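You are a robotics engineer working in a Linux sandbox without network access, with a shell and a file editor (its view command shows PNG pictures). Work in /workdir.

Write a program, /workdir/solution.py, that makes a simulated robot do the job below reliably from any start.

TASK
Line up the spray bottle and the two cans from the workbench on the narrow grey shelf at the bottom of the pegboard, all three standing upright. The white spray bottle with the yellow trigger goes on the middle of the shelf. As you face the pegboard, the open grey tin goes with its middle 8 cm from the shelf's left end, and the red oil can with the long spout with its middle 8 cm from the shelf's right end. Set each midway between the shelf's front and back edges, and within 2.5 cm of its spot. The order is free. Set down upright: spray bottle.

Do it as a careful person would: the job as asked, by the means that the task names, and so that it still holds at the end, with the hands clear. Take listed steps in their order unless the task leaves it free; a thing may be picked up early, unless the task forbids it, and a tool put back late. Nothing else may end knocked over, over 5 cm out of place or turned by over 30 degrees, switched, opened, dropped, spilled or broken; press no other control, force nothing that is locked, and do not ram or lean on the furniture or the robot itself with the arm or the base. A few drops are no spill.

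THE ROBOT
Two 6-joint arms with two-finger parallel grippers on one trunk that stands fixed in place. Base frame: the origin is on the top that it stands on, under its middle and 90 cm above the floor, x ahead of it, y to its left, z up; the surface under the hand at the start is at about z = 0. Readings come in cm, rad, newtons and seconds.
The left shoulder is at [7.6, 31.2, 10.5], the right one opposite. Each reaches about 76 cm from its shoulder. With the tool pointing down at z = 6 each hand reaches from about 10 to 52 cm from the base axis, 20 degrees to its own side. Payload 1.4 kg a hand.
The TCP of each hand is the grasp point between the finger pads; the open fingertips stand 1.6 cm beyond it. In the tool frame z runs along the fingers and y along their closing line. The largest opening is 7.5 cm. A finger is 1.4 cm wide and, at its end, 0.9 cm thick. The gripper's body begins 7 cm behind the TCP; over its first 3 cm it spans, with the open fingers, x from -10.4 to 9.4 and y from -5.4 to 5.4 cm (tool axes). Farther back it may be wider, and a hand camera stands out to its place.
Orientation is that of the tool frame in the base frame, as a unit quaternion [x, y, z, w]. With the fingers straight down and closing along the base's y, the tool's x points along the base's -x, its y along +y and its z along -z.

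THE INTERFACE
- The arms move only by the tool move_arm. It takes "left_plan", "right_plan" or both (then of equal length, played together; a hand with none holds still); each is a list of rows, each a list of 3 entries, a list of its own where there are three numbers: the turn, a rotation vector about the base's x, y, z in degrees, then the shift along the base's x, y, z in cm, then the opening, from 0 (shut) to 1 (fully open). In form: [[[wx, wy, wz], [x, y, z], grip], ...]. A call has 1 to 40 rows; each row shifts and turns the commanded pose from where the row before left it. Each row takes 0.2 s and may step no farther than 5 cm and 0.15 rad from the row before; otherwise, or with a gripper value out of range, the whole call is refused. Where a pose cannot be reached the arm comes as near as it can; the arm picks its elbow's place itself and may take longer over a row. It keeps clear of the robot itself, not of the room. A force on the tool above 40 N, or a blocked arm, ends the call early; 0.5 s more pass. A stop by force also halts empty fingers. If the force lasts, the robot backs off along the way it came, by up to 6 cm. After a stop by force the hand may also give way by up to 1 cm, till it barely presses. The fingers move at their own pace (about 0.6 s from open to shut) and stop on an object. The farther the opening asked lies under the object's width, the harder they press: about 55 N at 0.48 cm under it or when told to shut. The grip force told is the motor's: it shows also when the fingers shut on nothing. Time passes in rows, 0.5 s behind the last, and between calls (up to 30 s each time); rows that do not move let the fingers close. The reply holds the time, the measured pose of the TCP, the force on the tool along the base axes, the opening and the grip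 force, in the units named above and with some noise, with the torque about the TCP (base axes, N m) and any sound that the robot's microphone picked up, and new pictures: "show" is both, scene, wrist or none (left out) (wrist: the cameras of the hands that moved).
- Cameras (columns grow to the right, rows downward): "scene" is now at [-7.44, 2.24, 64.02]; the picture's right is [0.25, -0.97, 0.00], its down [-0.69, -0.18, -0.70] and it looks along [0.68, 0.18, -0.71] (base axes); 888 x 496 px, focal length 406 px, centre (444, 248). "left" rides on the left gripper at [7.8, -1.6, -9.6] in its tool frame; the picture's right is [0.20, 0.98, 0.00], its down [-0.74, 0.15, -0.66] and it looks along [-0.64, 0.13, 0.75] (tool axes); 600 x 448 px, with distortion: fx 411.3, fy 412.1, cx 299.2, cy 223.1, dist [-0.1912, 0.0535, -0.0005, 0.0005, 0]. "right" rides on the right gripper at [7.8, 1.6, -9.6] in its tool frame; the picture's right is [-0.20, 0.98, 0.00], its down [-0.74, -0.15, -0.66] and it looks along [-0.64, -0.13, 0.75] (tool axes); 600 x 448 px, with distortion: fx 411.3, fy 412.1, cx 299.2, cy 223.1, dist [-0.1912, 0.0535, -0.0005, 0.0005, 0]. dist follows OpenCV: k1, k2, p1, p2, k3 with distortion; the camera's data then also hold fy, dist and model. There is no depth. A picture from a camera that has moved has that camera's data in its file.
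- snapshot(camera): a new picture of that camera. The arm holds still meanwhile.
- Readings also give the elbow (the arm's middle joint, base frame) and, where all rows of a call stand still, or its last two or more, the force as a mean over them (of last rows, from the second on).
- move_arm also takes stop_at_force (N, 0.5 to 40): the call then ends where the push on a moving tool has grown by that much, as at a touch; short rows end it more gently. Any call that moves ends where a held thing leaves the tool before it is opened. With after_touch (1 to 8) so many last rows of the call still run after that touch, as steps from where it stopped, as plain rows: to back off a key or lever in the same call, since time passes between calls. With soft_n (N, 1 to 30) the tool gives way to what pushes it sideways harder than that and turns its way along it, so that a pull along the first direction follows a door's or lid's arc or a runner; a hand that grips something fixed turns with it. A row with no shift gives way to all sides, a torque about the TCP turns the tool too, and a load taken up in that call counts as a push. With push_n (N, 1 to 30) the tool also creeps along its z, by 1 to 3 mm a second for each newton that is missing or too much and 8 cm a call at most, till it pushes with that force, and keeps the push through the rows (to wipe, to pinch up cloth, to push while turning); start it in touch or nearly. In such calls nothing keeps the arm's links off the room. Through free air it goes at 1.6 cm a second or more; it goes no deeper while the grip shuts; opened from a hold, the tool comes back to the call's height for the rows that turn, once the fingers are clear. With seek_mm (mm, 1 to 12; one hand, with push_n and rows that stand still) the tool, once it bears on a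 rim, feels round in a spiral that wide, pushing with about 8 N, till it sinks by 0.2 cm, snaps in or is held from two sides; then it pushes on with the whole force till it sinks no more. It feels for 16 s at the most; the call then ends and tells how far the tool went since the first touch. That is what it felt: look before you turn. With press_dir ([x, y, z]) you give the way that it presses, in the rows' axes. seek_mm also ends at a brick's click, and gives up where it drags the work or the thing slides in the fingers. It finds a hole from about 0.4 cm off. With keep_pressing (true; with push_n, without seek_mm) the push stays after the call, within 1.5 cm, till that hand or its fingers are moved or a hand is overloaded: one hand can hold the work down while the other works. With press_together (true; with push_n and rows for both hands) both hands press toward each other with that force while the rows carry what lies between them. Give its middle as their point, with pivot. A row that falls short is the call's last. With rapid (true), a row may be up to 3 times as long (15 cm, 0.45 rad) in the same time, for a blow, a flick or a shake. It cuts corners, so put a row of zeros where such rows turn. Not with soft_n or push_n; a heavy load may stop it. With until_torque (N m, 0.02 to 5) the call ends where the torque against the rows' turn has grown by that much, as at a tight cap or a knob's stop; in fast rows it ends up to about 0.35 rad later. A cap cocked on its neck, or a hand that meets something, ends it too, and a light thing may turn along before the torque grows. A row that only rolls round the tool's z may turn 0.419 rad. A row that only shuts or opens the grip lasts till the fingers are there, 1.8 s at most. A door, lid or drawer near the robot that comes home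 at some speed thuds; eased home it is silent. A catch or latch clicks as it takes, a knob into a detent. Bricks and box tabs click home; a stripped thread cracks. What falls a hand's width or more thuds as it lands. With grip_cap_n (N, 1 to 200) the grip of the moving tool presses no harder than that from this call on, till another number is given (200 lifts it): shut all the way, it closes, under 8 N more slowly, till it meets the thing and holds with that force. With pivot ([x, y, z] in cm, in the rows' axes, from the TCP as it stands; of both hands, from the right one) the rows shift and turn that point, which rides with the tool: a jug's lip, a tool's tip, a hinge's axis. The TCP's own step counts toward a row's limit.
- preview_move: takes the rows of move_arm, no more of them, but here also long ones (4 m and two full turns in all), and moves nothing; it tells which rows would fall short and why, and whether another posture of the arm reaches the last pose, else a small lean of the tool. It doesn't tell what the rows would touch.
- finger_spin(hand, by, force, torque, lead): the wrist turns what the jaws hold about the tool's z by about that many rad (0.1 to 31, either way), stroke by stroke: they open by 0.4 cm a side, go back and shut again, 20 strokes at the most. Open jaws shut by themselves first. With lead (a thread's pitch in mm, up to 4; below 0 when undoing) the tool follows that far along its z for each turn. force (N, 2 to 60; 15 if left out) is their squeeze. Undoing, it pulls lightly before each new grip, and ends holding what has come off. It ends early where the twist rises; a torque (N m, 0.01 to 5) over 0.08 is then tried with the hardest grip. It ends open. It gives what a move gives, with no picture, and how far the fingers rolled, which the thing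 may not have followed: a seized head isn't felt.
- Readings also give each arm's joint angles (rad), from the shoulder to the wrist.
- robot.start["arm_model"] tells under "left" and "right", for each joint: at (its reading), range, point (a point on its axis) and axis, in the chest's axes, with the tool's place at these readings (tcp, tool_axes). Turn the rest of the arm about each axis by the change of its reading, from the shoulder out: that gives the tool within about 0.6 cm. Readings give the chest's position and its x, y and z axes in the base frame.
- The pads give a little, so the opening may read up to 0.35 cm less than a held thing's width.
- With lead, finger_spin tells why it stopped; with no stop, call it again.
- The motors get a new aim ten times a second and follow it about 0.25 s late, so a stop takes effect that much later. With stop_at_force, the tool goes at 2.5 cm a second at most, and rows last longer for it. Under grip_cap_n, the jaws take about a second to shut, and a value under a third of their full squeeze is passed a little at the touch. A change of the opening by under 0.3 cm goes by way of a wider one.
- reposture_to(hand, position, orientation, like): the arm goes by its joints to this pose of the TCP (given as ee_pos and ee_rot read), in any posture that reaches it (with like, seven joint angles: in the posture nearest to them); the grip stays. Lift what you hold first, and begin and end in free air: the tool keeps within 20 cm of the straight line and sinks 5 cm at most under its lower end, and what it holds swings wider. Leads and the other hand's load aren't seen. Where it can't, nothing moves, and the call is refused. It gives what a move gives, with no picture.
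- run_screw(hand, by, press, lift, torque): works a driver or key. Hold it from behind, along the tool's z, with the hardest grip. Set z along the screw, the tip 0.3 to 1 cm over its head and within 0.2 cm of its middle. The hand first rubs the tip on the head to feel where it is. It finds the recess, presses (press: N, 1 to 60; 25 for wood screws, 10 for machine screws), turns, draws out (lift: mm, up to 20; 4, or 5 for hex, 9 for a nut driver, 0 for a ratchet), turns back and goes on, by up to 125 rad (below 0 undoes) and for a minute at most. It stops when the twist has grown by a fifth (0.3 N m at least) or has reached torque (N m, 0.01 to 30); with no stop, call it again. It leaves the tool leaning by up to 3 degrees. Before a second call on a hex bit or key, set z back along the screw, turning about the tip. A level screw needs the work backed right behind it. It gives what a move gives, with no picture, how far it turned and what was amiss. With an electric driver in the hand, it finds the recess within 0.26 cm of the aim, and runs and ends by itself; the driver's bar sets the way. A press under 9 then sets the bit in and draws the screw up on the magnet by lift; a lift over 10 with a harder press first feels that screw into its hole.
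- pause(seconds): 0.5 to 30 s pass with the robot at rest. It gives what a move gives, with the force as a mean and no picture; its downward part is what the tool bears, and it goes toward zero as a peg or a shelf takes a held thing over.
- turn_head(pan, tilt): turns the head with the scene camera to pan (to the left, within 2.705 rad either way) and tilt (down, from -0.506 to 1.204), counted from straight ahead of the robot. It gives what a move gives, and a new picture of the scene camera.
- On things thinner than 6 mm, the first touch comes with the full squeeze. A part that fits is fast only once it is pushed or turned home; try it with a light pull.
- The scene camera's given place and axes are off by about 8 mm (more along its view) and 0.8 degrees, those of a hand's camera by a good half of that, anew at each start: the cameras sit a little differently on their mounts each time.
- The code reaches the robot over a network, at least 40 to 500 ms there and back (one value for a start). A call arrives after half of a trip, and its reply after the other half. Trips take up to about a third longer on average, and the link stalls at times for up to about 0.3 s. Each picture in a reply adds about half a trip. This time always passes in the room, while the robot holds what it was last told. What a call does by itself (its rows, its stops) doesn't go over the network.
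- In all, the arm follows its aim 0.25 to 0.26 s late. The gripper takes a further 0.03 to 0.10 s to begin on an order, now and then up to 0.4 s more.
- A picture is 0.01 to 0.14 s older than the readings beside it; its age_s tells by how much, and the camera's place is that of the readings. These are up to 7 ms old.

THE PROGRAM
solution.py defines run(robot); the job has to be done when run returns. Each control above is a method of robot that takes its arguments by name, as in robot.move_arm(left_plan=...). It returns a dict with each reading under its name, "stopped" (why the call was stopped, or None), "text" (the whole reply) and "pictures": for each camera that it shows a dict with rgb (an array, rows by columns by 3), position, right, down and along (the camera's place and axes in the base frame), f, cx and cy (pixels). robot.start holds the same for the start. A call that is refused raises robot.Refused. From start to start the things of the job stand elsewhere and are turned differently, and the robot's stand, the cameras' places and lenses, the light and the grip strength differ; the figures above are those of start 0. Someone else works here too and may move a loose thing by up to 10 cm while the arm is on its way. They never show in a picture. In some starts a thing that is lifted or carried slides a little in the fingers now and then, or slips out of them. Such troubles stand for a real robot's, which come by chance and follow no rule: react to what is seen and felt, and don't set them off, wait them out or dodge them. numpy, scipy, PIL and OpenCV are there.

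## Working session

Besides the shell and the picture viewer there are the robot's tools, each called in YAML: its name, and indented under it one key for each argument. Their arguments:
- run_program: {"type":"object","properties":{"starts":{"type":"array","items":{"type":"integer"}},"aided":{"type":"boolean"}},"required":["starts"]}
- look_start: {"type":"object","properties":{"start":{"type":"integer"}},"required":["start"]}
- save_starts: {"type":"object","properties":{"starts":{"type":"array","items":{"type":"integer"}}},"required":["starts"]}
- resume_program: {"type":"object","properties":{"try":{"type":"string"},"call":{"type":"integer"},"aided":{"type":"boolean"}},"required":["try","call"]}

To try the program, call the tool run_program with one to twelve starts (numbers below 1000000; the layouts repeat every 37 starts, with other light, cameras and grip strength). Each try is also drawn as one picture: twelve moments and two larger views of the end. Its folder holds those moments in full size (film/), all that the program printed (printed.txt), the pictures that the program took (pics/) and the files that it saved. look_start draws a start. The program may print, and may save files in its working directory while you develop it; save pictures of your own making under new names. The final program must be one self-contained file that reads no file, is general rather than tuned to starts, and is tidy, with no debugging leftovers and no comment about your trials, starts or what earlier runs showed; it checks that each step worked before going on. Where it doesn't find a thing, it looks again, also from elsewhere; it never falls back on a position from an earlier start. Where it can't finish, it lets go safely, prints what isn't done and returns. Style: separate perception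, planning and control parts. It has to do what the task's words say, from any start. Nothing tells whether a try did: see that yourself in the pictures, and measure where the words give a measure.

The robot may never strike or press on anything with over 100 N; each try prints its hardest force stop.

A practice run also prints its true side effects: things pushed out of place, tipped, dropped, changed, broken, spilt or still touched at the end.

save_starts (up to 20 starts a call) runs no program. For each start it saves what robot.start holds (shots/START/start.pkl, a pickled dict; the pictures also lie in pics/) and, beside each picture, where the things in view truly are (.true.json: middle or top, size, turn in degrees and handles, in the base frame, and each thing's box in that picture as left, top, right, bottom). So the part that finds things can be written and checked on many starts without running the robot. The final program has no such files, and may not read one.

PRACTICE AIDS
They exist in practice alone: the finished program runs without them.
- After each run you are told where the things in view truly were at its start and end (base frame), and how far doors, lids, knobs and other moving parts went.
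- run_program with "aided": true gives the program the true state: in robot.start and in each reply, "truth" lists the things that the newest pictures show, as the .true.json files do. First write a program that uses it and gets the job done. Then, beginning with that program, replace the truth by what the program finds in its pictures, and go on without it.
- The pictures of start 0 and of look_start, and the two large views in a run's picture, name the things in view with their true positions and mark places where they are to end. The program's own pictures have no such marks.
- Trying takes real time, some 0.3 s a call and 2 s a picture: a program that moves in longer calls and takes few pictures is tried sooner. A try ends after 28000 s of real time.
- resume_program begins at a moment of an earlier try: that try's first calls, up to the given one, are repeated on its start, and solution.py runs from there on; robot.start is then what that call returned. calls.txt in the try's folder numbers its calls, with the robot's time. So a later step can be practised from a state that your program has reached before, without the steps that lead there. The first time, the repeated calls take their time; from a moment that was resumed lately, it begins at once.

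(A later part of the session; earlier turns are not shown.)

```bash
cd /workdir; cat parts/50_job.py
```

```text
HEAD_POSES = [(0.35, 0.7), (0.35, 0.45), (0.7, 0.7), (0.0, 0.7), (0.35, 1.0), (-0.4, 0.8)]
MOST_STEPS, MOST_MISHAPS = 20, 5
LEG = 12.0


class Job:
    """Fetches one thing after the other, and looks again after every step."""

    def __init__(self, robot):
        self.robot, self.world = robot, World(robot.start)
        self.hand = Hand(robot, self.world.arm)
        self.transfer = None        # the transfer under way
        self.grip = None            # the tool's pose in the frame of the thing that it holds
        self.way_out = None         # where the tool goes straight to before it is free to travel

    # ---- Looking -----------------------------------------------------------------

    def turn_head(self, pan, tilt):
        self.hand.reading.update(self.robot.turn_head(pan=pan, tilt=tilt))
        return self.world.head_gauge(self.hand.reading)

    def find_board(self):
        if not any(self.turn_head(*pose) for pose in HEAD_POSES):
            raise Mishap("the pegboard was not found")

    def check_things(self, gauge):
        """Make sure that the things which are not in the hand still stand as they did."""
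        before = {thing: pose for thing, pose in self.world.poses.items()
                  if self.grip is None or thing is not self.transfer.thing}
        self.world.update([gauge], before)
        for thing, pose in before.items():
            if thing not in self.world.poses or distance(pose, self.world.poses[thing]) > 1.2:
                raise Mishap(f"the {thing.name} is not where it was thought to be")

    def check_grip(self, gauges):
        """Find how the thing lies in the fingers now.  Gives how far it has slid."""
        thing, before = self.transfer.thing, self.grip
        if self.hand.sensed("grip_width") < 0.15:
            self.grip = None
            self.hand.bear(0.0)
            self.world.let_fall(thing)
            raise Mishap(f"the {thing.name} is not in the fingers")
        if self.world.tool_doubt(self.hand.reading)[:3].max() > 0.35:
            gauges = gauges[:1]
        fit = self.world.sight_held(thing, self.grip, gauges, self.hand.reading)
        self.grip = inverse(fit.pose) @ self.hand.pose
        self.world.poses[thing] = fit.pose
        return np.abs(apply(inverse(before), thing.outline) - apply(inverse(self.grip), thing.outline)).max()

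    def sight(self, rest, gauge):
        """Where the thing to be taken stands, as the hand camera sees it."""
        fit = self.world.sight(self.transfer.thing, rest, gauge, self.hand.reading)
        if fit.quality < POOR_FIT or fit.seen < 0.12:
            raise Mishap(f"the hand camera does not show the {self.transfer.thing.name}")
        return fit.pose

    def look(self):
        """Look with both cameras; the hand's picture tells where the tool truly is."""
        if self.world.mount is None:
            return [None, self.world.head_gauge(self.hand.look("scene"))]
        reading = self.hand.look("both")
        return [self.world.hand_gauge(reading), self.world.head_gauge(reading)]

    def watch(self):
        """Look, and give up the present plan if anything has moved."""
        gauges = self.look()
        if self.grip is not None and self.check_grip(gauges) > 1.5:
            raise Mishap(f"the {self.transfer.thing.name} has slid in the fingers")
        self.check_things(gauges[1])
        return gauges

    def survey(self):
        """Go to a lookout and find the things from there; if need be, from other places too."""
        unseen = list(THINGS)
        for lookout in look_poses(self.world):
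            self.travel(lookout, self.rise())
            if self.world.mount is None:
                self.world.calibrate_mount(self.hand.look("wrist"))
            unseen = self.world.update(self.look()[1:], unseen)
            if not unseen:
                return
        for pose in reversed(HEAD_POSES):
            unseen = self.world.update([self.turn_head(*pose)], unseen)

    # ---- Moving ------------------------------------------------------------------

    def back_out(self):
        if self.way_out is not None:
            way_out, self.way_out = self.way_out, None
            self.hand.move(way_out, 0.7, 0.5)

    def rise(self):
        """Take the empty hand above whatever may stand unseen.  Gives the height that it clears."""
        self.back_out()
        way = plan_rise(Space(self.world, self.hand.opening), self.hand.pose, BOTTLE.height)
        if way is None:
            return 0.0
        if len(way) > 1:
            self.hand.follow(way[1:], 1.2)
        return BOTTLE.height

    def travel(self, goal, floor=0.0):
        """Go to a pose by a planned route, and look after every leg of it."""
        self.back_out()
        if self.grip is None:
            route = plan_route(Space(self.world, self.hand.opening, floor=floor), self.hand.pose, goal)
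        else:
            space = Space(self.world, self.transfer.width, self.transfer.thing)
            route = plan_route(space, self.hand.pose, goal, inverse(self.grip))
        if route is None:
            raise Mishap("no free way was found")
        for count, leg in enumerate(legs(route, LEG)):
            if count:
                self.watch()
            self.hand.follow(leg, 2.0 if self.grip is None else 1.5)
            self.hand.settle(tool_pose(leg[-1]), 0.8)

    def pick(self):
        """Come to the thing, steering by the hand camera, and grip it."""
        world, hand, (_, thing, grasp, _, _) = self.world, self.hand, self.transfer
        rest = world.poses[thing]
        hand.set_opening(opening_at(thing, rest))
        entry = best_entries(Space(world, hand.opening, thing), rest[None], (rest @ grasp)[None])[0][0]
        self.travel(entry)
        approach = entry[:3, 3] - (rest @ grasp)[:3, 3]
        rest = self.sight(rest, self.watch()[0])
        for share in (1.0, 0.5, 0.0):
            for _ in range(3):
                self.way_out = shift(approach) @ rest @ grasp
                hand.move(shift(share * approach) @ rest @ grasp, 0.8, 0.2)
                if share < 1:
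                    rest = self.sight(rest, world.hand_gauge(hand.look("wrist")))
                if distance(shift(share * approach) @ rest @ grasp, hand.pose) < 0.3 + 0.4 * share:
                    break
        self.grip = inverse(rest) @ hand.pose
        hand.set_opening(0.0)
        self.check_grip([world.hand_gauge(hand.look("wrist"))])
        self.way_out = None
        hand.bear(thing.weight)
        hand.move(raised(world, world.poses[thing]) @ self.grip, 0.6, 0.4)

    def choose_rest(self, wanted):
        thing = self.transfer.thing
        for spots in (shift(self.transfer.target[None, :3, 3]), bench_spots(self.world)):
            rest = plan_rest(self.world, thing, self.grip, spots, wanted)
            if rest is not None:
                return rest
        raise Mishap(f"there is no room to set down the {thing.name}")

    def deliver(self):
        """Carry the held thing to its place, set it down and let go."""
        world, hand, (_, thing, grasp, _, target) = self.world, self.hand, self.transfer
        self.check_grip(self.look())
        rest = self.choose_rest(target @ grasp)
        self.travel(standing_off(world, rest) @ self.grip)
        self.watch()
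        for stage in (standing_off, raised, hovering):
            for count in range(4):
                if distance(stage(world, rest), world.poses[thing]) < (0.3 if stage is hovering else 0.7):
                    break
                rest = self.choose_rest(rest @ self.grip)
                hand.move(stage(world, rest) @ self.grip, 0.6, 0.2)
                self.check_grip(self.look())
        self.way_out = raised(world, rest) @ self.grip
        hand.follow(tool_coords(rest @ self.grip), 0.4)
        hand.bear(0.0)
        hand.follow(tool_coords(shift(-0.3 * UP) @ rest @ self.grip), 0.4)
        self.check_grip(self.look())
        foot = thing.parts[0].rings[0]
        if (apply(world.poses[thing], foot) - apply(rest, foot))[:, 2].max() > 0.9:
            hand.bear(thing.weight)
            raise Mishap(f"the {thing.name} has not come down flat")
        self.release(rest)

    def release(self, rest):
        world, hand, thing = self.world, self.hand, self.transfer.thing
        hand.set_opening(opening_at(thing, rest))
        self.grip, world.poses[thing] = None, stood_up(world.poses[thing])
        entries, costs = best_entries(Space(world, hand.opening, thing), world.poses[thing][None], hand.pose[None])
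        self.way_out = entries[0]

    def advance(self):
        """Do the next transfer, or the rest of the present one.  False if nothing is left to do."""
        if self.grip is None:
            self.survey()
            things = [thing for thing in THINGS if not in_place(self.world, thing)]
            if not things:
                return False
            self.transfer = choose_transfer(self.world, [thing for thing in things if thing in self.world.poses])
            if self.transfer is None:
                raise Mishap("what is left is out of sight or out of reach")
            self.pick()
        self.deliver()
        return True

    def wind_up(self):
        """Set down on the bench what the hand still holds, and take the hand clear."""
        if self.grip is not None:
            spots = bench_spots(self.world)
            nearest = spots[np.argmin(distance(spots, self.hand.pose))]
            self.transfer = self.transfer._replace(target=nearest @ turn(2, heading(self.transfer.target)))
            self.deliver()
        self.survey()

    def run(self):
        self.find_board()
        mishaps = 0
        for _ in range(MOST_STEPS):
            try:
                if not self.advance():
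                    return
                mishaps = 0
            except Mishap as mishap:
                print(f"Looking again: {mishap}.")
                mishaps += 1
                if mishaps == MOST_MISHAPS:
                    break
        self.wind_up()


def run(robot):
    job = Job(robot)
    try:
        job.run()
    except Mishap as mishap:
        print(f"Stopped: {mishap}.")
    for thing in THINGS:
        if not in_place(job.world, thing):
            print(f"Not done: the {thing.name} does not stand on its spot.")
```

```bash
cd /workdir; cat parts/30_plan.py
```

```text
# =============================================================================
# Planning
# =============================================================================

APPROACH = 6.0          # straight way of the hand to and from a thing
AMPLE = 4.5             # clearance beyond which more is worth nothing
JOINT_SLACK = 0.09
HEAD_SURCHARGE, HIGHEST_COST = 30, 130
LOOKOUTS = [(26, 45, 33, 15, 42), (22, 0, 45, 0, 0)]
METRIC = np.array([1, 1, 1, 18, 18, 18.0])

Grasps = namedtuple("Grasps", "pose width cost wide narrow")
Transfer = namedtuple("Transfer", "cost thing grasp width target")


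def under_pads(points):
    """Which points, given in the tool frame, lie between the fingers' inner faces."""
    x, z = points[..., 0], points[..., 2]
    return (z < 1.6) & (z > -6.2) & (x < 0.9) & (x > 0.8 * (z - 1.6) - 0.2)


def room_around(thing, tools, spheres):
    """Least gap between a thing and a set of the hand's spheres, at tool poses in the thing's frame."""
    return (thing.gap(apply(tools, spheres[:, :3])) - spheres[:, 3]).min(-1)


def sound_grasps(thing, opening, narrow, widest, candidates):
    """Of rows of cost and tool coordinates, those that fit round the thing and close on it evenly."""
    candidates = np.array(candidates)
    poses = tool_pose(candidates[:, 1:])
    room = room_around(thing, poses, np.vstack([PALM, HAND_CAMERA]))
    fits = (room > 0.7) & (room_around(thing, poses, finger_spheres(opening)) > 0.35)
    kept = []
    for pose, cost in zip(poses[fits], (candidates[:, 0] + 6 * np.maximum(0, 2 - room))[fits]):
        points = apply(inverse(pose), thing.points)
        across = points[under_pads(points) & (np.abs(points[:, 1]) < opening / 2), 1]
        if len(across) and np.ptp(across) < widest and abs(across.max() + across.min()) < 0.6:
            kept.append((pose, np.ptp(across), cost))
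    return Grasps(*map(np.array, zip(*kept)), opening, narrow)


def tin_grasps():
    """The wall is pinched from above the rim, the deeper the better."""
    candidates = []
    for course, side, depth, pitch in itertools.product(
            deg(np.arange(0, 360, 15)), (-1, 1), (0.7, 1.2, 1.7), deg([27, 30, 33, 36, 39, 42, 45, 60])):
        # The pads cross the rim this far ahead of the TCP and behind it; the wall is held midway.
        ahead = 1.55 * np.cos(pitch) + 0.5 * np.sin(pitch)
        behind = (depth + 0.8 / np.cos(pitch)) / np.tan(pitch)
        place = apply(turn(2, course), np.array([(behind - ahead) / 2, 4.0 * side, TIN.height - depth]))[0]
        candidates.append([20 * max(0, deg(45) - pitch) + 7 * (1.7 - depth), *place, course, 0, pitch])
    return sound_grasps(TIN, 4.2, 3.2, 1.3, candidates)


def bottle_grasps():
    """The neck is held under the collar, which bars a slide, or else the head; the trigger stays free."""
    neck = [[0.2 * abs(pitch + 10) + 20 * abs(np.sin(course)), -0.7 * np.cos(course), -0.7 * np.sin(course),
             13.8 - 0.01 * pitch, course, 0, deg(pitch)]
            for course, pitch in itertools.product(deg([-8, 0, 8, 160, 180, 200]), (-20, -15, -10, -5, 0, 10))]
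    head = [[HEAD_SURCHARGE + cost + 0.1 * abs(pitch - 15), x, 0, z, course, 0, deg(pitch)]
            for (cost, x, z), course, pitch in itertools.product(
                ((16, -3.2, 20.8), (6, -2.0, 20.9), (0, -0.8, 21.0), (6, 0.4, 21.0)), (0, np.pi),
                (-10, 0, 10, 20, 30, 45, 60))]
    return sound_grasps(BOTTLE, FULL_OPENING, 6.0, 3.0, neck + head)


def oil_can_grasps():
    """The straight part of the spout is pinched."""
    return sound_grasps(OIL_CAN, 6.5, 3.2, 0.9, [
        [2 * (z - 9.5) + 0.1 * abs(pitch - 20), 0, 0, z, course, 0, deg(pitch)]
        for course, z, pitch in itertools.product(
            deg(np.arange(0, 360, 15)), (9.5, 10.5, 11.5), (10, 15, 20, 30, 45))])


GRASPS = {TIN: tin_grasps(), BOTTLE: bottle_grasps(), OIL_CAN: oil_can_grasps()}


def segment_distance(points, a, b):
    along, offset = (b - a)[..., None, :], points - a[..., None, :]
    share = np.clip(np.einsum("...k,...k", offset, along) / (along ** 2).sum(-1), 0, 1)
    offset = offset - share[..., None] * along
    return np.sqrt(np.einsum("...k,...k", offset, offset))


class Space:
    """The room that the arm has, with one thing left out as the one it handles.

    The hand keeps above the floor, which is the bench unless it is raised.
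    """

    def __init__(self, world, opening, handled=None, floor=0.0):
        self.arm, self.opening, self.handled, self.floor = world.arm, opening, handled, floor
        self.to_board = inverse(world.board)
        self.things = [(thing, inverse(pose)) for thing, pose in world.poses.items()
                       if thing is not handled]
        idle = apply(self.to_board, world.idle_spheres[:, :3])
        radii = world.idle_spheres[:, 3:]
        self.obstacles = np.vstack([FITTINGS, np.c_[(idle - radii).min(0), (idle + radii).max(0)].ravel()])
        self.solids = np.vstack([SUPPORTS, self.obstacles])

    def surroundings(self, centres, radii, boxes):
        gaps = box_distance(apply(self.to_board, centres), boxes, np.max(radii) + AMPLE + 1)
        gaps = np.minimum(gaps, segment_distance(centres, *HEAD_POST) - POST_RADIUS)
        for thing, frame in self.things:
            gaps = np.minimum(gaps, thing.gap(apply(frame, centres)))
        return (gaps - radii).min(-1)

    def own_body(self, centres, radii, upper_arm):
        foot = segment_distance(centres, self.arm.foot, self.arm.foot + self.arm.links[0, 2] * UP)
        upper = segment_distance(centres, upper_arm[:, 0], upper_arm[:, -2:].mean(1))
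        return (np.minimum(foot - FOOT_RADIUS, upper - UPPER_ARM[:, 3].max()) - radii).min(-1)

    def clearance(self, tools, loads=None, resting=False):
        """Least gap at each tool pose, with the handled thing at the poses in loads."""
        joints, slack = self.arm.joints_for(tools)
        gaps = np.full(len(tools), -10.0)
        able = slack > -0.02
        if not able.any():
            return gaps
        centres, radii = self.arm.spheres(joints[able], self.opening)
        upper_arm, hand = centres[:, :len(UPPER_ARM)], len(UPPER_ARM) + len(FOREARM) + len(WRIST)
        lowest = centres[..., 2] - radii
        least = [self.surroundings(centres, radii, self.solids),
                 self.own_body(centres[:, hand:], radii[hand:], upper_arm),
                 segment_distance(apply(tools[able], GUARDED), self.arm.foot,
                                  self.arm.foot + GUARD_HEIGHT * UP).min(-1) - GUARD_RADIUS,
                 1.5 * lowest.min(-1), 1.5 * (lowest[:, hand:].min(-1) - self.floor), 0.5 + 30 * slack[able]]
        if loads is not None:
            points = apply(loads[able], self.handled.outline)
            least += [self.surroundings(points, 0.1, self.obstacles if resting else self.solids),
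                      self.own_body(points, 0.1, upper_arm)]
            least += [] if resting else [points[..., 2].min(-1)]
        gaps[able] = np.min(least, axis=0)
        return gaps

    def exposure(self, loads):
        """How far the handled thing is carried near the bench's end, beyond it, or over other things."""
        middles = apply(loads, self.handled.height / 2 * UP)[:, 0]
        total = np.clip(apply(self.to_board, middles)[:, 1] - (BENCH_LEFT_END - 8), 0, 8)
        for _, frame in self.things:
            if not on_shelf(inverse(frame)):
                total += np.clip(10 - np.linalg.norm(apply(frame, middles)[:, :2], axis=1), 0, 5)
        return total


def opening_at(thing, rest):
    """How far the hand is open beside a thing; there is less room on the shelf."""
    return GRASPS[thing].narrow if on_shelf(rest) else GRASPS[thing].wide


def raised(world, rests):
    """Where a thing is carried just above its resting pose: over the lip, or low under the shelf."""
    cramped = (inverse(world.board) @ rests)[..., 0, 3] > -SHELF_DEPTH - 5
    lift = np.where(on_shelf(rests), LIP_TOP - SHELF_TOP + 2.2, np.where(cramped, 0.9, 2.5))
    return shift(lift[..., None] * UP) @ rests


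def hovering(world, rest):
    """Where a thing is aimed for the last time before it is lowered."""
    return shift(np.where(on_shelf(rest), LIP_TOP - SHELF_TOP + 0.7, 0.9) * UP) @ rest


def standing_off(world, rest):
    """Where the free carrying of a thing begins or ends; at the shelf that is in front of the lip."""
    return shift(-SHELF_DEPTH * on_shelf(rest) * world.board[:3, 0]) @ raised(world, rest)


def crowding(gap):
    return (AMPLE / np.clip(gap, 0.1, AMPLE)) ** 2


def best_entries(space, rests, tools):
    """The poses from which the open hand best comes straight to the tool poses, and their costs."""
    entries = np.stack([tools @ shift(-APPROACH * UP), shift(0.8 * APPROACH * UP) @ tools])
    hand, costs = space.arm.hand_spheres(space.opening), []
    for entry, surcharge in zip(entries, (0, 6)):
        gap = space.clearance(entry)
        left = gap > 0.8
        way = inverse(rests[left]) @ np.linspace(tools[left], entry[left], 5)
        cost = np.where(left, 0.5 * crowding(gap) + surcharge, np.inf)
        cost[left] += 300 * np.maximum(0, 0.3 - room_around(space.handled, way, hand).min(0))
        costs.append(cost)
    return entries[np.argmin(costs, axis=0), np.arange(len(tools))], np.min(costs, axis=0)


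def access_cost(world, thing, rests, grasps):
    """Cost of taking or leaving the thing at each resting pose with each grasp."""
    space = Space(world, opening_at(thing, rests[0]), thing)
    shape = len(rests), len(grasps)
    in_board = on_shelf(rests) & (apply(space.to_board @ rests, thing.outline)[..., 0].max(-1) > 0.3)
    rests, grasps = np.repeat(rests, shape[1], axis=0), np.tile(grasps, (shape[0], 1, 1))
    tools, lifted = rests @ grasps, raised(world, rests)
    joints, slack = world.arm.joints_for(np.stack([tools, lifted @ grasps]))
    slack = slack.min(0)
    cost = 30 * np.maximum(0, 0.2 - slack) + 5 * (joints[0, :, 4:] ** 2).sum(-1)
    gap = np.where(np.repeat(~in_board, shape[1]) & (slack > JOINT_SLACK), AMPLE, 0.0)
    left = gap > 0.8
    gap[left] = space.clearance(tools[left])
    left = gap > 0.8
    gap[left] = np.minimum(gap[left], space.clearance((lifted @ grasps)[left], lifted[left], True))
    left = gap > 0.8
    cost[left] += crowding(gap[left]) + best_entries(space, rests[left], tools[left])[1]
    return np.where(left, cost, np.inf).reshape(shape)


def shelf_spot(world, thing):
    return world.board @ shift([0.1 - SHELF_DEPTH / 2, thing.spot, SHELF_TOP])


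def bench_spots(world):
    """Upright poses on the open bench, at a handy distance from the arm."""
    x, y = np.meshgrid(np.arange(-28, -13, 3.5), np.arange(-36, BENCH_LEFT_END - 6, 4))
    spots = world.board @ shift(np.c_[x.ravel(), y.ravel(), 0 * x.ravel()])
    out = distance(spots, shift(world.arm.foot))
    return spots[(out > 28) & (out < 46)]


def plan_transfer(world, thing, by_way_of_bench=False):
    """The best way to the thing's spot, or to a place on the bench from which there is one."""
    grasps, pose = GRASPS[thing], world.poses[thing]
    turns = turn(2, deg(np.arange(0, 360, 15)))
    goals = shelf_spot(world, thing) @ turns
    take = access_cost(world, thing, pose[None], grasps.pose)[0] + grasps.cost
    usable = np.flatnonzero(np.isfinite(take))
    if not len(usable):
        return None
    if by_way_of_bench:
        finish = access_cost(world, thing, goals[::2], grasps.pose).min(0) + grasps.cost
        onward = np.argsort(finish)[:40]
        spots = bench_spots(world)
        spots = spots[np.argsort(distance(spots, pose))[:24]]
        targets = (spots[:, None] @ turns[::2]).reshape(-1, 4, 4)
        further = (access_cost(world, thing, targets, grasps.pose[onward]) + finish[onward]).min(1)
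        further += 0.3 * distance(targets, pose)
        best = np.argsort(further)[:60]
        targets, further = targets[best], further[best]
    else:
        targets, further = goals, np.zeros(len(goals))
    costs = take[usable] + access_cost(world, thing, targets, grasps.pose[usable]) + further[:, None]
    target, k = np.unravel_index(np.argmin(costs), costs.shape)
    if costs[target, k] > HIGHEST_COST * (1 + by_way_of_bench):
        return None
    return Transfer(costs[target, k], thing, grasps.pose[usable[k]], grasps.width[usable[k]], targets[target])


def choose_transfer(world, things):
    for by_way_of_bench in (False, True):
        transfers = [transfer for thing in things if (transfer := plan_transfer(world, thing, by_way_of_bench))]
        if transfers:
            return min(transfers, key=lambda transfer: transfer.cost)
    return None


def plan_rest(world, thing, grip, spots, wanted):
    """How best to set down a thing at one of the spots, with the tool near a wanted pose.

    The grip is the tool's pose in the thing's frame.  Where the wrist cannot
    hold the thing level, it comes down with a slight tilt.
    """
    courses, tilts = np.meshgrid(deg(np.arange(0, 360, 5)), deg(np.arange(-12, 13, 3)))
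    stances = turn(2, courses.ravel()) @ turn(1, tilts.ravel()) @ turn(2, -tool_coords(grip)[3])
    stances[:, 2, 3] = -apply(stances, thing.parts[0].rings[0])[..., 2].min(-1)
    rests = (spots[:, None] @ stances).reshape(-1, 4, 4)
    tools = tool_coords(rests @ grip)
    costs = (access_cost(world, thing, rests, grip[None])[:, 0] + 100 * lean(rests)
             + 40 * np.abs(wrap(tools[:, 3] - tool_coords(wanted)[3])) + distance(rests @ grip, wanted))
    return rests[np.argmin(costs)] if np.isfinite(costs.min()) else None


def in_place(world, thing):
    if thing not in world.poses:
        return False
    pose = world.poses[thing]
    return distance(pose, shelf_spot(world, thing)) < 1.7 and lean(pose) < deg(5)


def look_poses(world):
    """Poses beside the things, from which the hand camera sees the board's lower left corner."""
    x, y = world.arm.foot[:2]
    return tool_pose([[x + out * np.cos(deg(swing)), y + out * np.sin(deg(swing)), z, deg(course), 0, deg(pitch)]
                      for out, swing, z, course, pitch in LOOKOUTS])


def plan_rise(space, start, floor):
    """Tool coordinates of a way straight up till the hand is above a floor; None if it is barred."""
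    across, hand = unit(np.cross(start[:3, 3] - space.arm.foot, UP)), space.arm.hand_spheres(space.opening)
    way = [start]
    while (apply(way[-1], hand[:, :3])[:, 2] - hand[:, 3]).min() < floor + 2:
        # The wrist tips no more than its limit asks for.
        steps = np.array([nudge(way[-1], np.r_[1.5 * UP, tip * across]) for tip in deg(np.arange(15))])
        way.append(steps[np.argmax(np.minimum(space.arm.joints_for(steps)[1], 0.1))])
    gaps = space.clearance(np.array(way))
    return tool_coords(np.array(way)) if gaps.min() > min(1.0, gaps[0] - 0.5) else None


def plan_route(space, start, goal, load=None, seed=0):
    """Tool coordinates of a roomy way between two poses; load is the held thing in the tool frame."""
    rng = np.random.default_rng(seed)
    ends = tool_coords(np.stack([start, goal]))
    freedom = np.array([1, 1, 1, 1, 0, load is None]) / METRIC

    def gaps(coords):
        tools = tool_pose(coords)
        return space.clearance(tools, None if load is None else tools @ load)

    least = min(1.2, gaps(ends).min() - 0.3)

    def weights(coords):
        gap = gaps(coords)
        weight = crowding(np.maximum(gap, 1.0)) * (1 + 2 * np.maximum(0, 1 - gap))
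        if load is not None:
            weight = weight + space.exposure(tool_pose(coords) @ load)
        return np.where(gap > least, weight, np.inf)

    def search(samples, count):
        weight = weights(samples)
        good = np.flatnonzero(np.isfinite(weight))[:count]
        nodes, weight = np.vstack([ends, samples[good]]), np.r_[weights(ends), weight[good]]
        length = np.linalg.norm((nodes[:, None] - nodes) * METRIC, axis=-1)
        near = length <= np.sort(length, axis=1)[:, min(24, len(nodes) - 1), None]
        near[0, 1] = True
        a, b = np.nonzero(np.triu(near | near.T, 1))
        cost = length[a, b] * np.minimum(weight[a], weight[b]) + 1.0
        edge = {pair: k for k, pair in enumerate(zip(a, b))}
        checked = set()
        for _ in range(150):
            total, previous = dijkstra(csr_matrix((cost, (a, b)), length.shape), False, 1, True)
            if not np.isfinite(total[0]):
                return None
            path = [0]
            while path[-1] != 1:
                path.append(previous[path[-1]])
            fresh = {edge[min(pair), max(pair)] for pair in zip(path, path[1:])} - checked
            if not fresh:
                return nodes[path]
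            lines = [np.linspace(nodes[a[k]], nodes[b[k]], int(length[a[k], b[k]] / 1.2) + 2)
                     for k in fresh]
            along = np.split(weights(np.vstack(lines)), np.cumsum([len(line) for line in lines]))
            for k, values in zip(fresh, along):
                cost[k] = (length[a[k], b[k]] + 1e-6) * values.mean() + 1.0
            checked |= fresh
        return None

    def scatter(path, count, spreads):
        share = np.clip(rng.uniform(-0.2, 1.2, count), 0, 1) * (len(path) - 1)
        base = np.stack([np.interp(share, np.arange(len(path)), column) for column in path.T], -1)
        return base + rng.choice(spreads, (count, 1)) * rng.normal(size=(count, 6)) * freedom

    if weights(np.linspace(*ends, 60)).mean() < 1.3:
        return ends
    for count in (250, 600):
        path = search(scatter(ends, 6 * count, (2.0, 5.0, 9.0, 14.0)), count)
        if path is not None:
            smoother = search(np.vstack([path[1:-1], scatter(path, 150, (0.0, 1.0, 2.5))]), 80)
            return path if smoother is None else smoother
    return None


def legs(route, longest):
    """A route cut into even pieces; each lacks its first point."""
    way = np.r_[0, np.cumsum(np.linalg.norm(np.diff(route, axis=0) * METRIC, axis=1))]
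    cuts = np.linspace(0, way[-1], int(way[-1] / longest) + 2)
    return [np.vstack([route[(way > begin) & (way < end)], [np.interp(end, way, column) for column in route.T]])
            for begin, end in zip(cuts, cuts[1:])]
```

```bash
cd /workdir; cat parts/24_world.py parts/40_hand.py
```

```text
# ---- What is known of the scene ------------------------------------------------

# How far off the arm's foot and joints may be at first, and how much that changes on a long move.
ARM_DOUBT = np.r_[1.0, 1.0, 0.4, deg([1.5, 1.0, 1.0, 1.5, 2.0, 3.0])]
ARM_DRIFT = np.r_[0.1, 0.1, 0.1, deg([0.3, 0.4, 0.4, 0.7, 0.9, 1.3])]
MOUNT_DOUBT = np.r_[0.3, 0.3, 0.55, deg([0.45, 0.45, 0.5])]
HOLE_NOISE = np.r_[0.05, 0.05, 0.05, deg([0.1, 0.1, 0.1])]
FINGER_RAIL = [-9.0, 1.0, -5.8, 5.8, -8.0, -6.4]
GOOD_FIT, POOR_FIT = 0.62, 0.45
PARTLY_SEEN, WELL_SEEN = 0.35, 0.55
SLIDES = ([0.5, 0.25, 0.5, 0.02, 0.05, 0.02], [1.5, 0.3, 1.5, 0.04, 0.2, 0.04])
BOARD_GUESS = shift([55.0, 30.0, 0.0])


def error_slopes(pose_of, error):
    """How a pose changes with each of the arm's errors."""
    return np.array([difference(pose_of(error + 1e-4 * step), pose_of(error))
                     for step in np.eye(len(error))]).T / 1e-4


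class World:
    """The poses of the board and the things, and the errors of the arm and its camera."""

    def __init__(self, start):
        self.arm, self.idle_arm = Arm(start, "left"), Arm(start, "right")
        self.idle_spheres = np.vstack([np.c_[piece] for piece in self.idle_arm.pieces(start)])
        self.board, self.poses = None, {}
        self.head_error = np.eye(4)
        self.mount = None
        self.arm_covariance, self.last_joints = np.diag(ARM_DOUBT ** 2), None
        self.whites = {}

    def tool(self, reading):
        return self.arm.true_pose(self.arm.read_pose(reading))

    def tool_doubt(self, reading):
        """How far off the tool's pose may be, as a shift and a turn in the base frame."""
        joints = self.arm.read_joints(reading)
        slopes = error_slopes(lambda error: self.arm.true_frames(joints, error)[-1], self.arm.error)
        return np.sqrt(np.diag(slopes @ self.arm_covariance @ slopes.T))

    def gauge(self, name, view, leeway=0.0):
        white = board_white(view, inverse(self.board) @ view.pose)
        if white is None:
            white = self.whites.get(name, np.full(3, 1.2 * np.median(view.rgb)))
        self.whites[name] = white
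        return Gauge(view, white, leeway)

    def head_gauge(self, reading):
        """The head camera's picture, lined up with the board; None while the board is not found."""
        picture = reading["pictures"]["scene"]
        told = camera_pose(picture)
        view = View(picture, told @ self.head_error)
        for centres, radii in self.arm.pieces(reading) + self.idle_arm.pieces(reading):
            view.hide(centres, radii + 0.5)
        if self.board is None:
            found = register(view, inverse(BOARD_GUESS) @ view.pose, (10, 1.5))
            if found is None:
                return None
            board = told @ inverse(found[0])
            ground = apply(board, found[0][:3, 3] * [1, 1, 0] + [35, 10, 0])[0]
            self.board = turn(2, heading(board))
            self.board[:2, 3] = (ground - apply(self.board, found[0][:3, 3] + [35, 10, 0])[0])[:2]
        else:
            found = register(view, inverse(self.board) @ view.pose, (0.6, 0.6))
        if found is not None and found[2] >= 60:
            view.pose = self.board @ found[0]
            self.head_error = inverse(told) @ view.pose
        return self.gauge("scene", view)

    def calibrate_mount(self, reading):
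        """Find how the hand camera sits on the gripper from the outline of the fingers."""
        picture = reading["pictures"][self.arm.side]
        told = inverse(self.arm.read_pose(reading)) @ camera_pose(picture)
        view = View(picture, told)
        view.hide(box_corners(FINGER_RAIL), 0.6)
        gauge = Gauge(view, np.percentile(view.rgb, 70, axis=(0, 1)))
        fit = fit_shape(finger_parts(reading[self.arm.side + "_grip_width"]), np.eye(4), [gauge],
                        MOUNT_DOUBT, told)
        self.mount = inverse(fit.pose) @ told
        return fit.quality

    def hand_gauge(self, reading):
        """The hand camera's picture; the holes in it correct the arm's error."""
        view = View(reading["pictures"][self.arm.side], self.mount)
        view.hide(box_corners(FINGER_RAIL), 0.15)
        for part in finger_parts(reading[self.arm.side + "_grip_width"]):
            view.hide(part.rings.reshape(-1, 3), 0.12)
        joints = self.arm.solve(self.arm.read_pose(reading))[0]
        if self.last_joints is not None:
            moved = np.linalg.norm(joints - self.last_joints)
            self.arm_covariance += np.diag(ARM_DRIFT ** 2) * min(1.0, 0.15 + moved)
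        self.last_joints = joints

        def camera(error):
            return inverse(self.board) @ self.arm.true_frames(joints, error)[-1] @ self.mount

        expected = camera(self.arm.error)
        slopes = error_slopes(camera, self.arm.error)
        spread = slopes @ self.arm_covariance @ slopes.T
        found = register(view, expected, np.sqrt(np.diag(spread)[1:3]) + 0.2)
        self.holes = 0
        if found is not None and found[2] >= 30:
            self.holes = found[2]
            noise = np.linalg.inv(found[1]) + np.diag(HOLE_NOISE ** 2)
            gain = self.arm_covariance @ slopes.T @ np.linalg.inv(spread + noise)
            before = self.arm.error
            for _ in range(3):
                miss = difference(found[0], camera(self.arm.error))
                self.arm.error = before + gain @ (miss + slopes @ (self.arm.error - before))
            self.arm_covariance -= gain @ slopes @ self.arm_covariance
        view.pose = self.board @ camera(self.arm.error)
        return self.gauge(self.arm.side, view, leeway=0.5)

    def screens(self, thing, pose, eye):
        """Hulls of the other things and of the shelf's parts that may stand before a thing."""
        middle = apply(pose, thing.height / 2 * UP)[0]
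        hulls = [apply(place, part.rings.reshape(-1, 3))
                 for other, place in self.poses.items() for part in other.parts
                 if other is not thing and np.linalg.norm((place[:3, 3] - eye)[:2]) < np.linalg.norm((middle - eye)[:2])]
        depth, _, height = apply(inverse(self.board), middle)[0]
        plate, lip = (apply(self.board, box_corners(box)) for box in SHELF)
        if (height > SHELF_TOP) != (eye[2] > SHELF_TOP):
            hulls += [plate, lip]
        elif depth > -SHELF_DEPTH:
            hulls.append(lip)
        return hulls

    def gauges_for(self, thing, pose, gauges):
        return [gauge.without(self.screens(thing, pose, gauge.view.pose[:3, 3])) for gauge in gauges]

    def fit_standing(self, thing, guess, gauges, doubt):
        """Fit a thing that stands near a guess.  On the shelf it may lean on the lip."""
        guess, tilt = stood_up(guess), 0.05 * on_shelf(guess)
        if tilt:
            guess = shift((-SHELF_DEPTH / 2 - (inverse(self.board) @ guess)[0, 3]) * self.board[:3, 0]) @ guess
        spread = [doubt, doubt, 3 * tilt, tilt, tilt, 0.3 * doubt * (thing is not TIN)]
        return fit_shape(thing.parts, guess, self.gauges_for(thing, guess, gauges), spread)

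    def search(self, thing, gauges, near=None):
        """The best fit of a thing that stands on the bench or on the shelf, anywhere or near a pose."""
        x, y = np.mgrid[-46:-1, -50:BENCH_LEFT_END].reshape(2, -1)
        along = np.arange(2 - SHELF_LENGTH / 2, SHELF_LENGTH / 2 - 1)
        stances = turn(2, deg(np.arange(0, 360, 45 if thing is BOTTLE else 360)))
        fits = [Fit(np.eye(4), 0.0, 0.0)]
        for places, count in ((np.c_[x, y, 0 * x], 3),
                              (np.c_[0 * along - SHELF_DEPTH / 2, along, 0 * along + SHELF_TOP], 1)):
            places = apply(self.board, places)
            places = places[np.linalg.norm(places - self.arm.foot, axis=1) > 2 * FOOT_RADIUS]
            if near is not None:
                places = places[np.linalg.norm(places - near[:3, 3], axis=1) < 12]
            fits += [self.fit_standing(thing, guess, gauges, 0.7) for gauge in gauges if len(places)
                     for guess in likely_places(thing.parts, stances, places, gauge, count)]
        best = max(fits, key=lambda fit: merit(fit.quality * fit.seen, fit.seen))
        if thing is TIN or best.quality < POOR_FIT:
            return best
        turned = best_turn(thing.parts[2:], best.pose, self.gauges_for(thing, best.pose, gauges))
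        return self.fit_standing(thing, turned, gauges, 0.3)

    def update(self, gauges, things):
        """Confirm, correct or look for each of the things.  Gives those that were not seen."""
        unseen = []
        for thing in things:
            fit = self.fit_standing(thing, self.poses[thing], gauges, 0.4) if thing in self.poses else None
            if fit is None or fit.seen < PARTLY_SEEN or fit.quality < GOOD_FIT:
                if fit is not None and fit.seen > PARTLY_SEEN and fit.quality < POOR_FIT:
                    del self.poses[thing]
                fit = self.search(thing, gauges, self.poses.get(thing))
                if fit.seen < WELL_SEEN or fit.quality < GOOD_FIT:
                    unseen.append(thing)
                    continue
            self.poses[thing] = fit.pose
        return unseen

    def let_fall(self, thing):
        """Until it is seen again, a thing that left the fingers is taken to stand right below."""
        pose = self.poses[thing]
        over_shelf = (inverse(self.board) @ pose)[0, 3] > -SHELF_DEPTH
        self.poses[thing] = stood_up(pose if over_shelf else shift(-pose[2, 3] * UP) @ pose)

    def sight(self, thing, guess, gauge, reading):
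        """Fit a standing thing as the hand camera sees it, which takes up the tool's error too."""
        spread = np.hypot(self.tool_doubt(reading), [0.4, 0.4, 0.1, 0.003, 0.003, 0.02])
        anchor = shift(self.tool(reading)[:3, 3])
        return fit_shape(thing.parts, guess, self.gauges_for(thing, guess, [gauge]), spread, anchor)

    def sight_held(self, thing, grip, gauges, reading):
        """Fit a thing in the fingers; the grip counts as unchanged unless the hand's picture shows more."""
        tool = self.tool(reading)
        guess = tool @ inverse(grip)
        gauges = self.gauges_for(thing, guess, gauges)
        near, far = (fit_shape(thing.parts, guess, gauges, spread, tool) for spread in SLIDES)
        fit = far if min(far.quality / 1.15, far.quality * far.seen / max(near.seen, 1e-6)) > near.quality else near
        view, shape = gauges[0].view, outline(thing.parts, guess, gauges[0].view)
        before, after = view.project(apply(np.stack([guess, fit.pose]), shape.points))
        moved = np.abs(((after - before) * shape.normals).sum(-1))[gauges[0].shows(before)]
        return fit if moved.sum() >= 2.0 * len(moved) else fit._replace(pose=guess)


# =============================================================================
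# Control
# =============================================================================

class Mishap(Exception):
    """A step did not work."""


class Hand:
    """Moves the working arm through true poses and keeps its latest readings."""

    MOST_ROWS = 40
    MOST_LEAD, MOST_LAG = deg(3.0), 4.5

    def __init__(self, robot, arm):
        self.robot, self.arm = robot, arm
        self.reading = dict(robot.start)
        self.command = arm.read_pose(self.reading)
        self.opening, self.weight = FULL_OPENING, 0.0
        # The joints come to rest short of their command, which therefore lies this much beyond.
        self.lead = np.zeros(6)

    def sensed(self, name):
        return self.reading[f"{self.arm.side}_{name}"]

    @property
    def pose(self):
        return self.arm.true_pose(self.arm.read_pose(self.reading))

    def bear(self, weight):
        self.weight, self.lead = weight, np.zeros(6)

    def aims(self, poses):
        """The joint angles to ask for, so that the tool with its load truly comes to the poses."""
        joints = self.arm.joints_for(poses)[0]
        return joints - self.arm.sag(joints, self.weight) + self.lead

    def play(self, commands, **options):
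        """Send commanded poses as rows."""
        for first in range(0, len(commands), self.MOST_ROWS):
            batch = [self.command, *commands[first:first + self.MOST_ROWS]]
            rows = [[np.degrees(step[3:]).tolist(), step[:3].tolist(), self.opening / FULL_OPENING]
                    for step in map(difference, batch[1:], batch)]
            try:
                self.reading.update(self.robot.move_arm(**{self.arm.side + "_plan": rows}, **options))
            except self.robot.Refused as refusal:
                raise Mishap(f"a move was refused ({refusal})") from refusal
            # After a call that ends early, the rows go on from where the arm has got to.
            early = self.reading["stopped"] or "out of reach" in self.reading["text"]
            self.command = self.arm.read_pose(self.reading) if early else batch[-1]
            lag = difference(batch[-1], self.arm.frames(self.aims(self.pose))[-1])
            if self.reading["stopped"] or np.linalg.norm(lag * METRIC) > self.MOST_LAG:
                self.lead = np.zeros(6)
                raise Mishap(f"a move ended early ({self.reading['stopped'] or 'the arm fell short'})")

    def follow(self, path, pace, **options):
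        """Go through tool coordinates, easing in and out, at up to pace cm a row."""
        path = np.vstack([tool_coords(self.pose), path])
        path[:, 3:] = np.unwrap(path[:, 3:], axis=0)
        way = np.r_[0, np.cumsum(np.linalg.norm(np.diff(path, axis=0) * METRIC, axis=1))]
        lag = self.arm.solve(self.command)[0] - self.aims(self.pose)
        count = int((way[-1] + 30 * np.linalg.norm(lag)) / pace) + 3
        speed = np.minimum(np.minimum(np.arange(count) + 0.5, count - 0.5 - np.arange(count)), 2.5)
        shares = np.cumsum(speed) / speed.sum()
        poses = tool_pose(np.stack([np.interp(shares * way[-1], way, column) for column in path.T], -1))
        self.play(self.arm.frames(self.aims(poses) + np.outer(1 - shares, lag))[-1], **options)

    def settle(self, pose, tolerance):
        """Make up for what the joints' friction leaves."""
        for _ in range(3):
            if np.linalg.norm(difference(pose, self.pose) * METRIC * [1, 1, 1, 0.6, 0.6, 0.6]) < tolerance:
                return
            miss = self.arm.joints_for(pose)[0] - self.arm.joints_for(self.pose)[0]
            self.lead = np.clip(self.lead + 0.8 * miss, -self.MOST_LEAD, self.MOST_LEAD)
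            aim = self.arm.frames(self.aims(pose))[-1]
            self.play([nudge(self.command, share * difference(aim, self.command)) for share in (0.4, 0.8, 1.0)])

    def move(self, pose, pace, tolerance):
        self.follow(tool_coords(pose), pace)
        self.settle(pose, tolerance)

    def set_opening(self, opening):
        self.opening = opening
        self.play([self.command] * 2)

    def look(self, cameras):
        self.play([self.command], show=cameras)
        return self.reading
```

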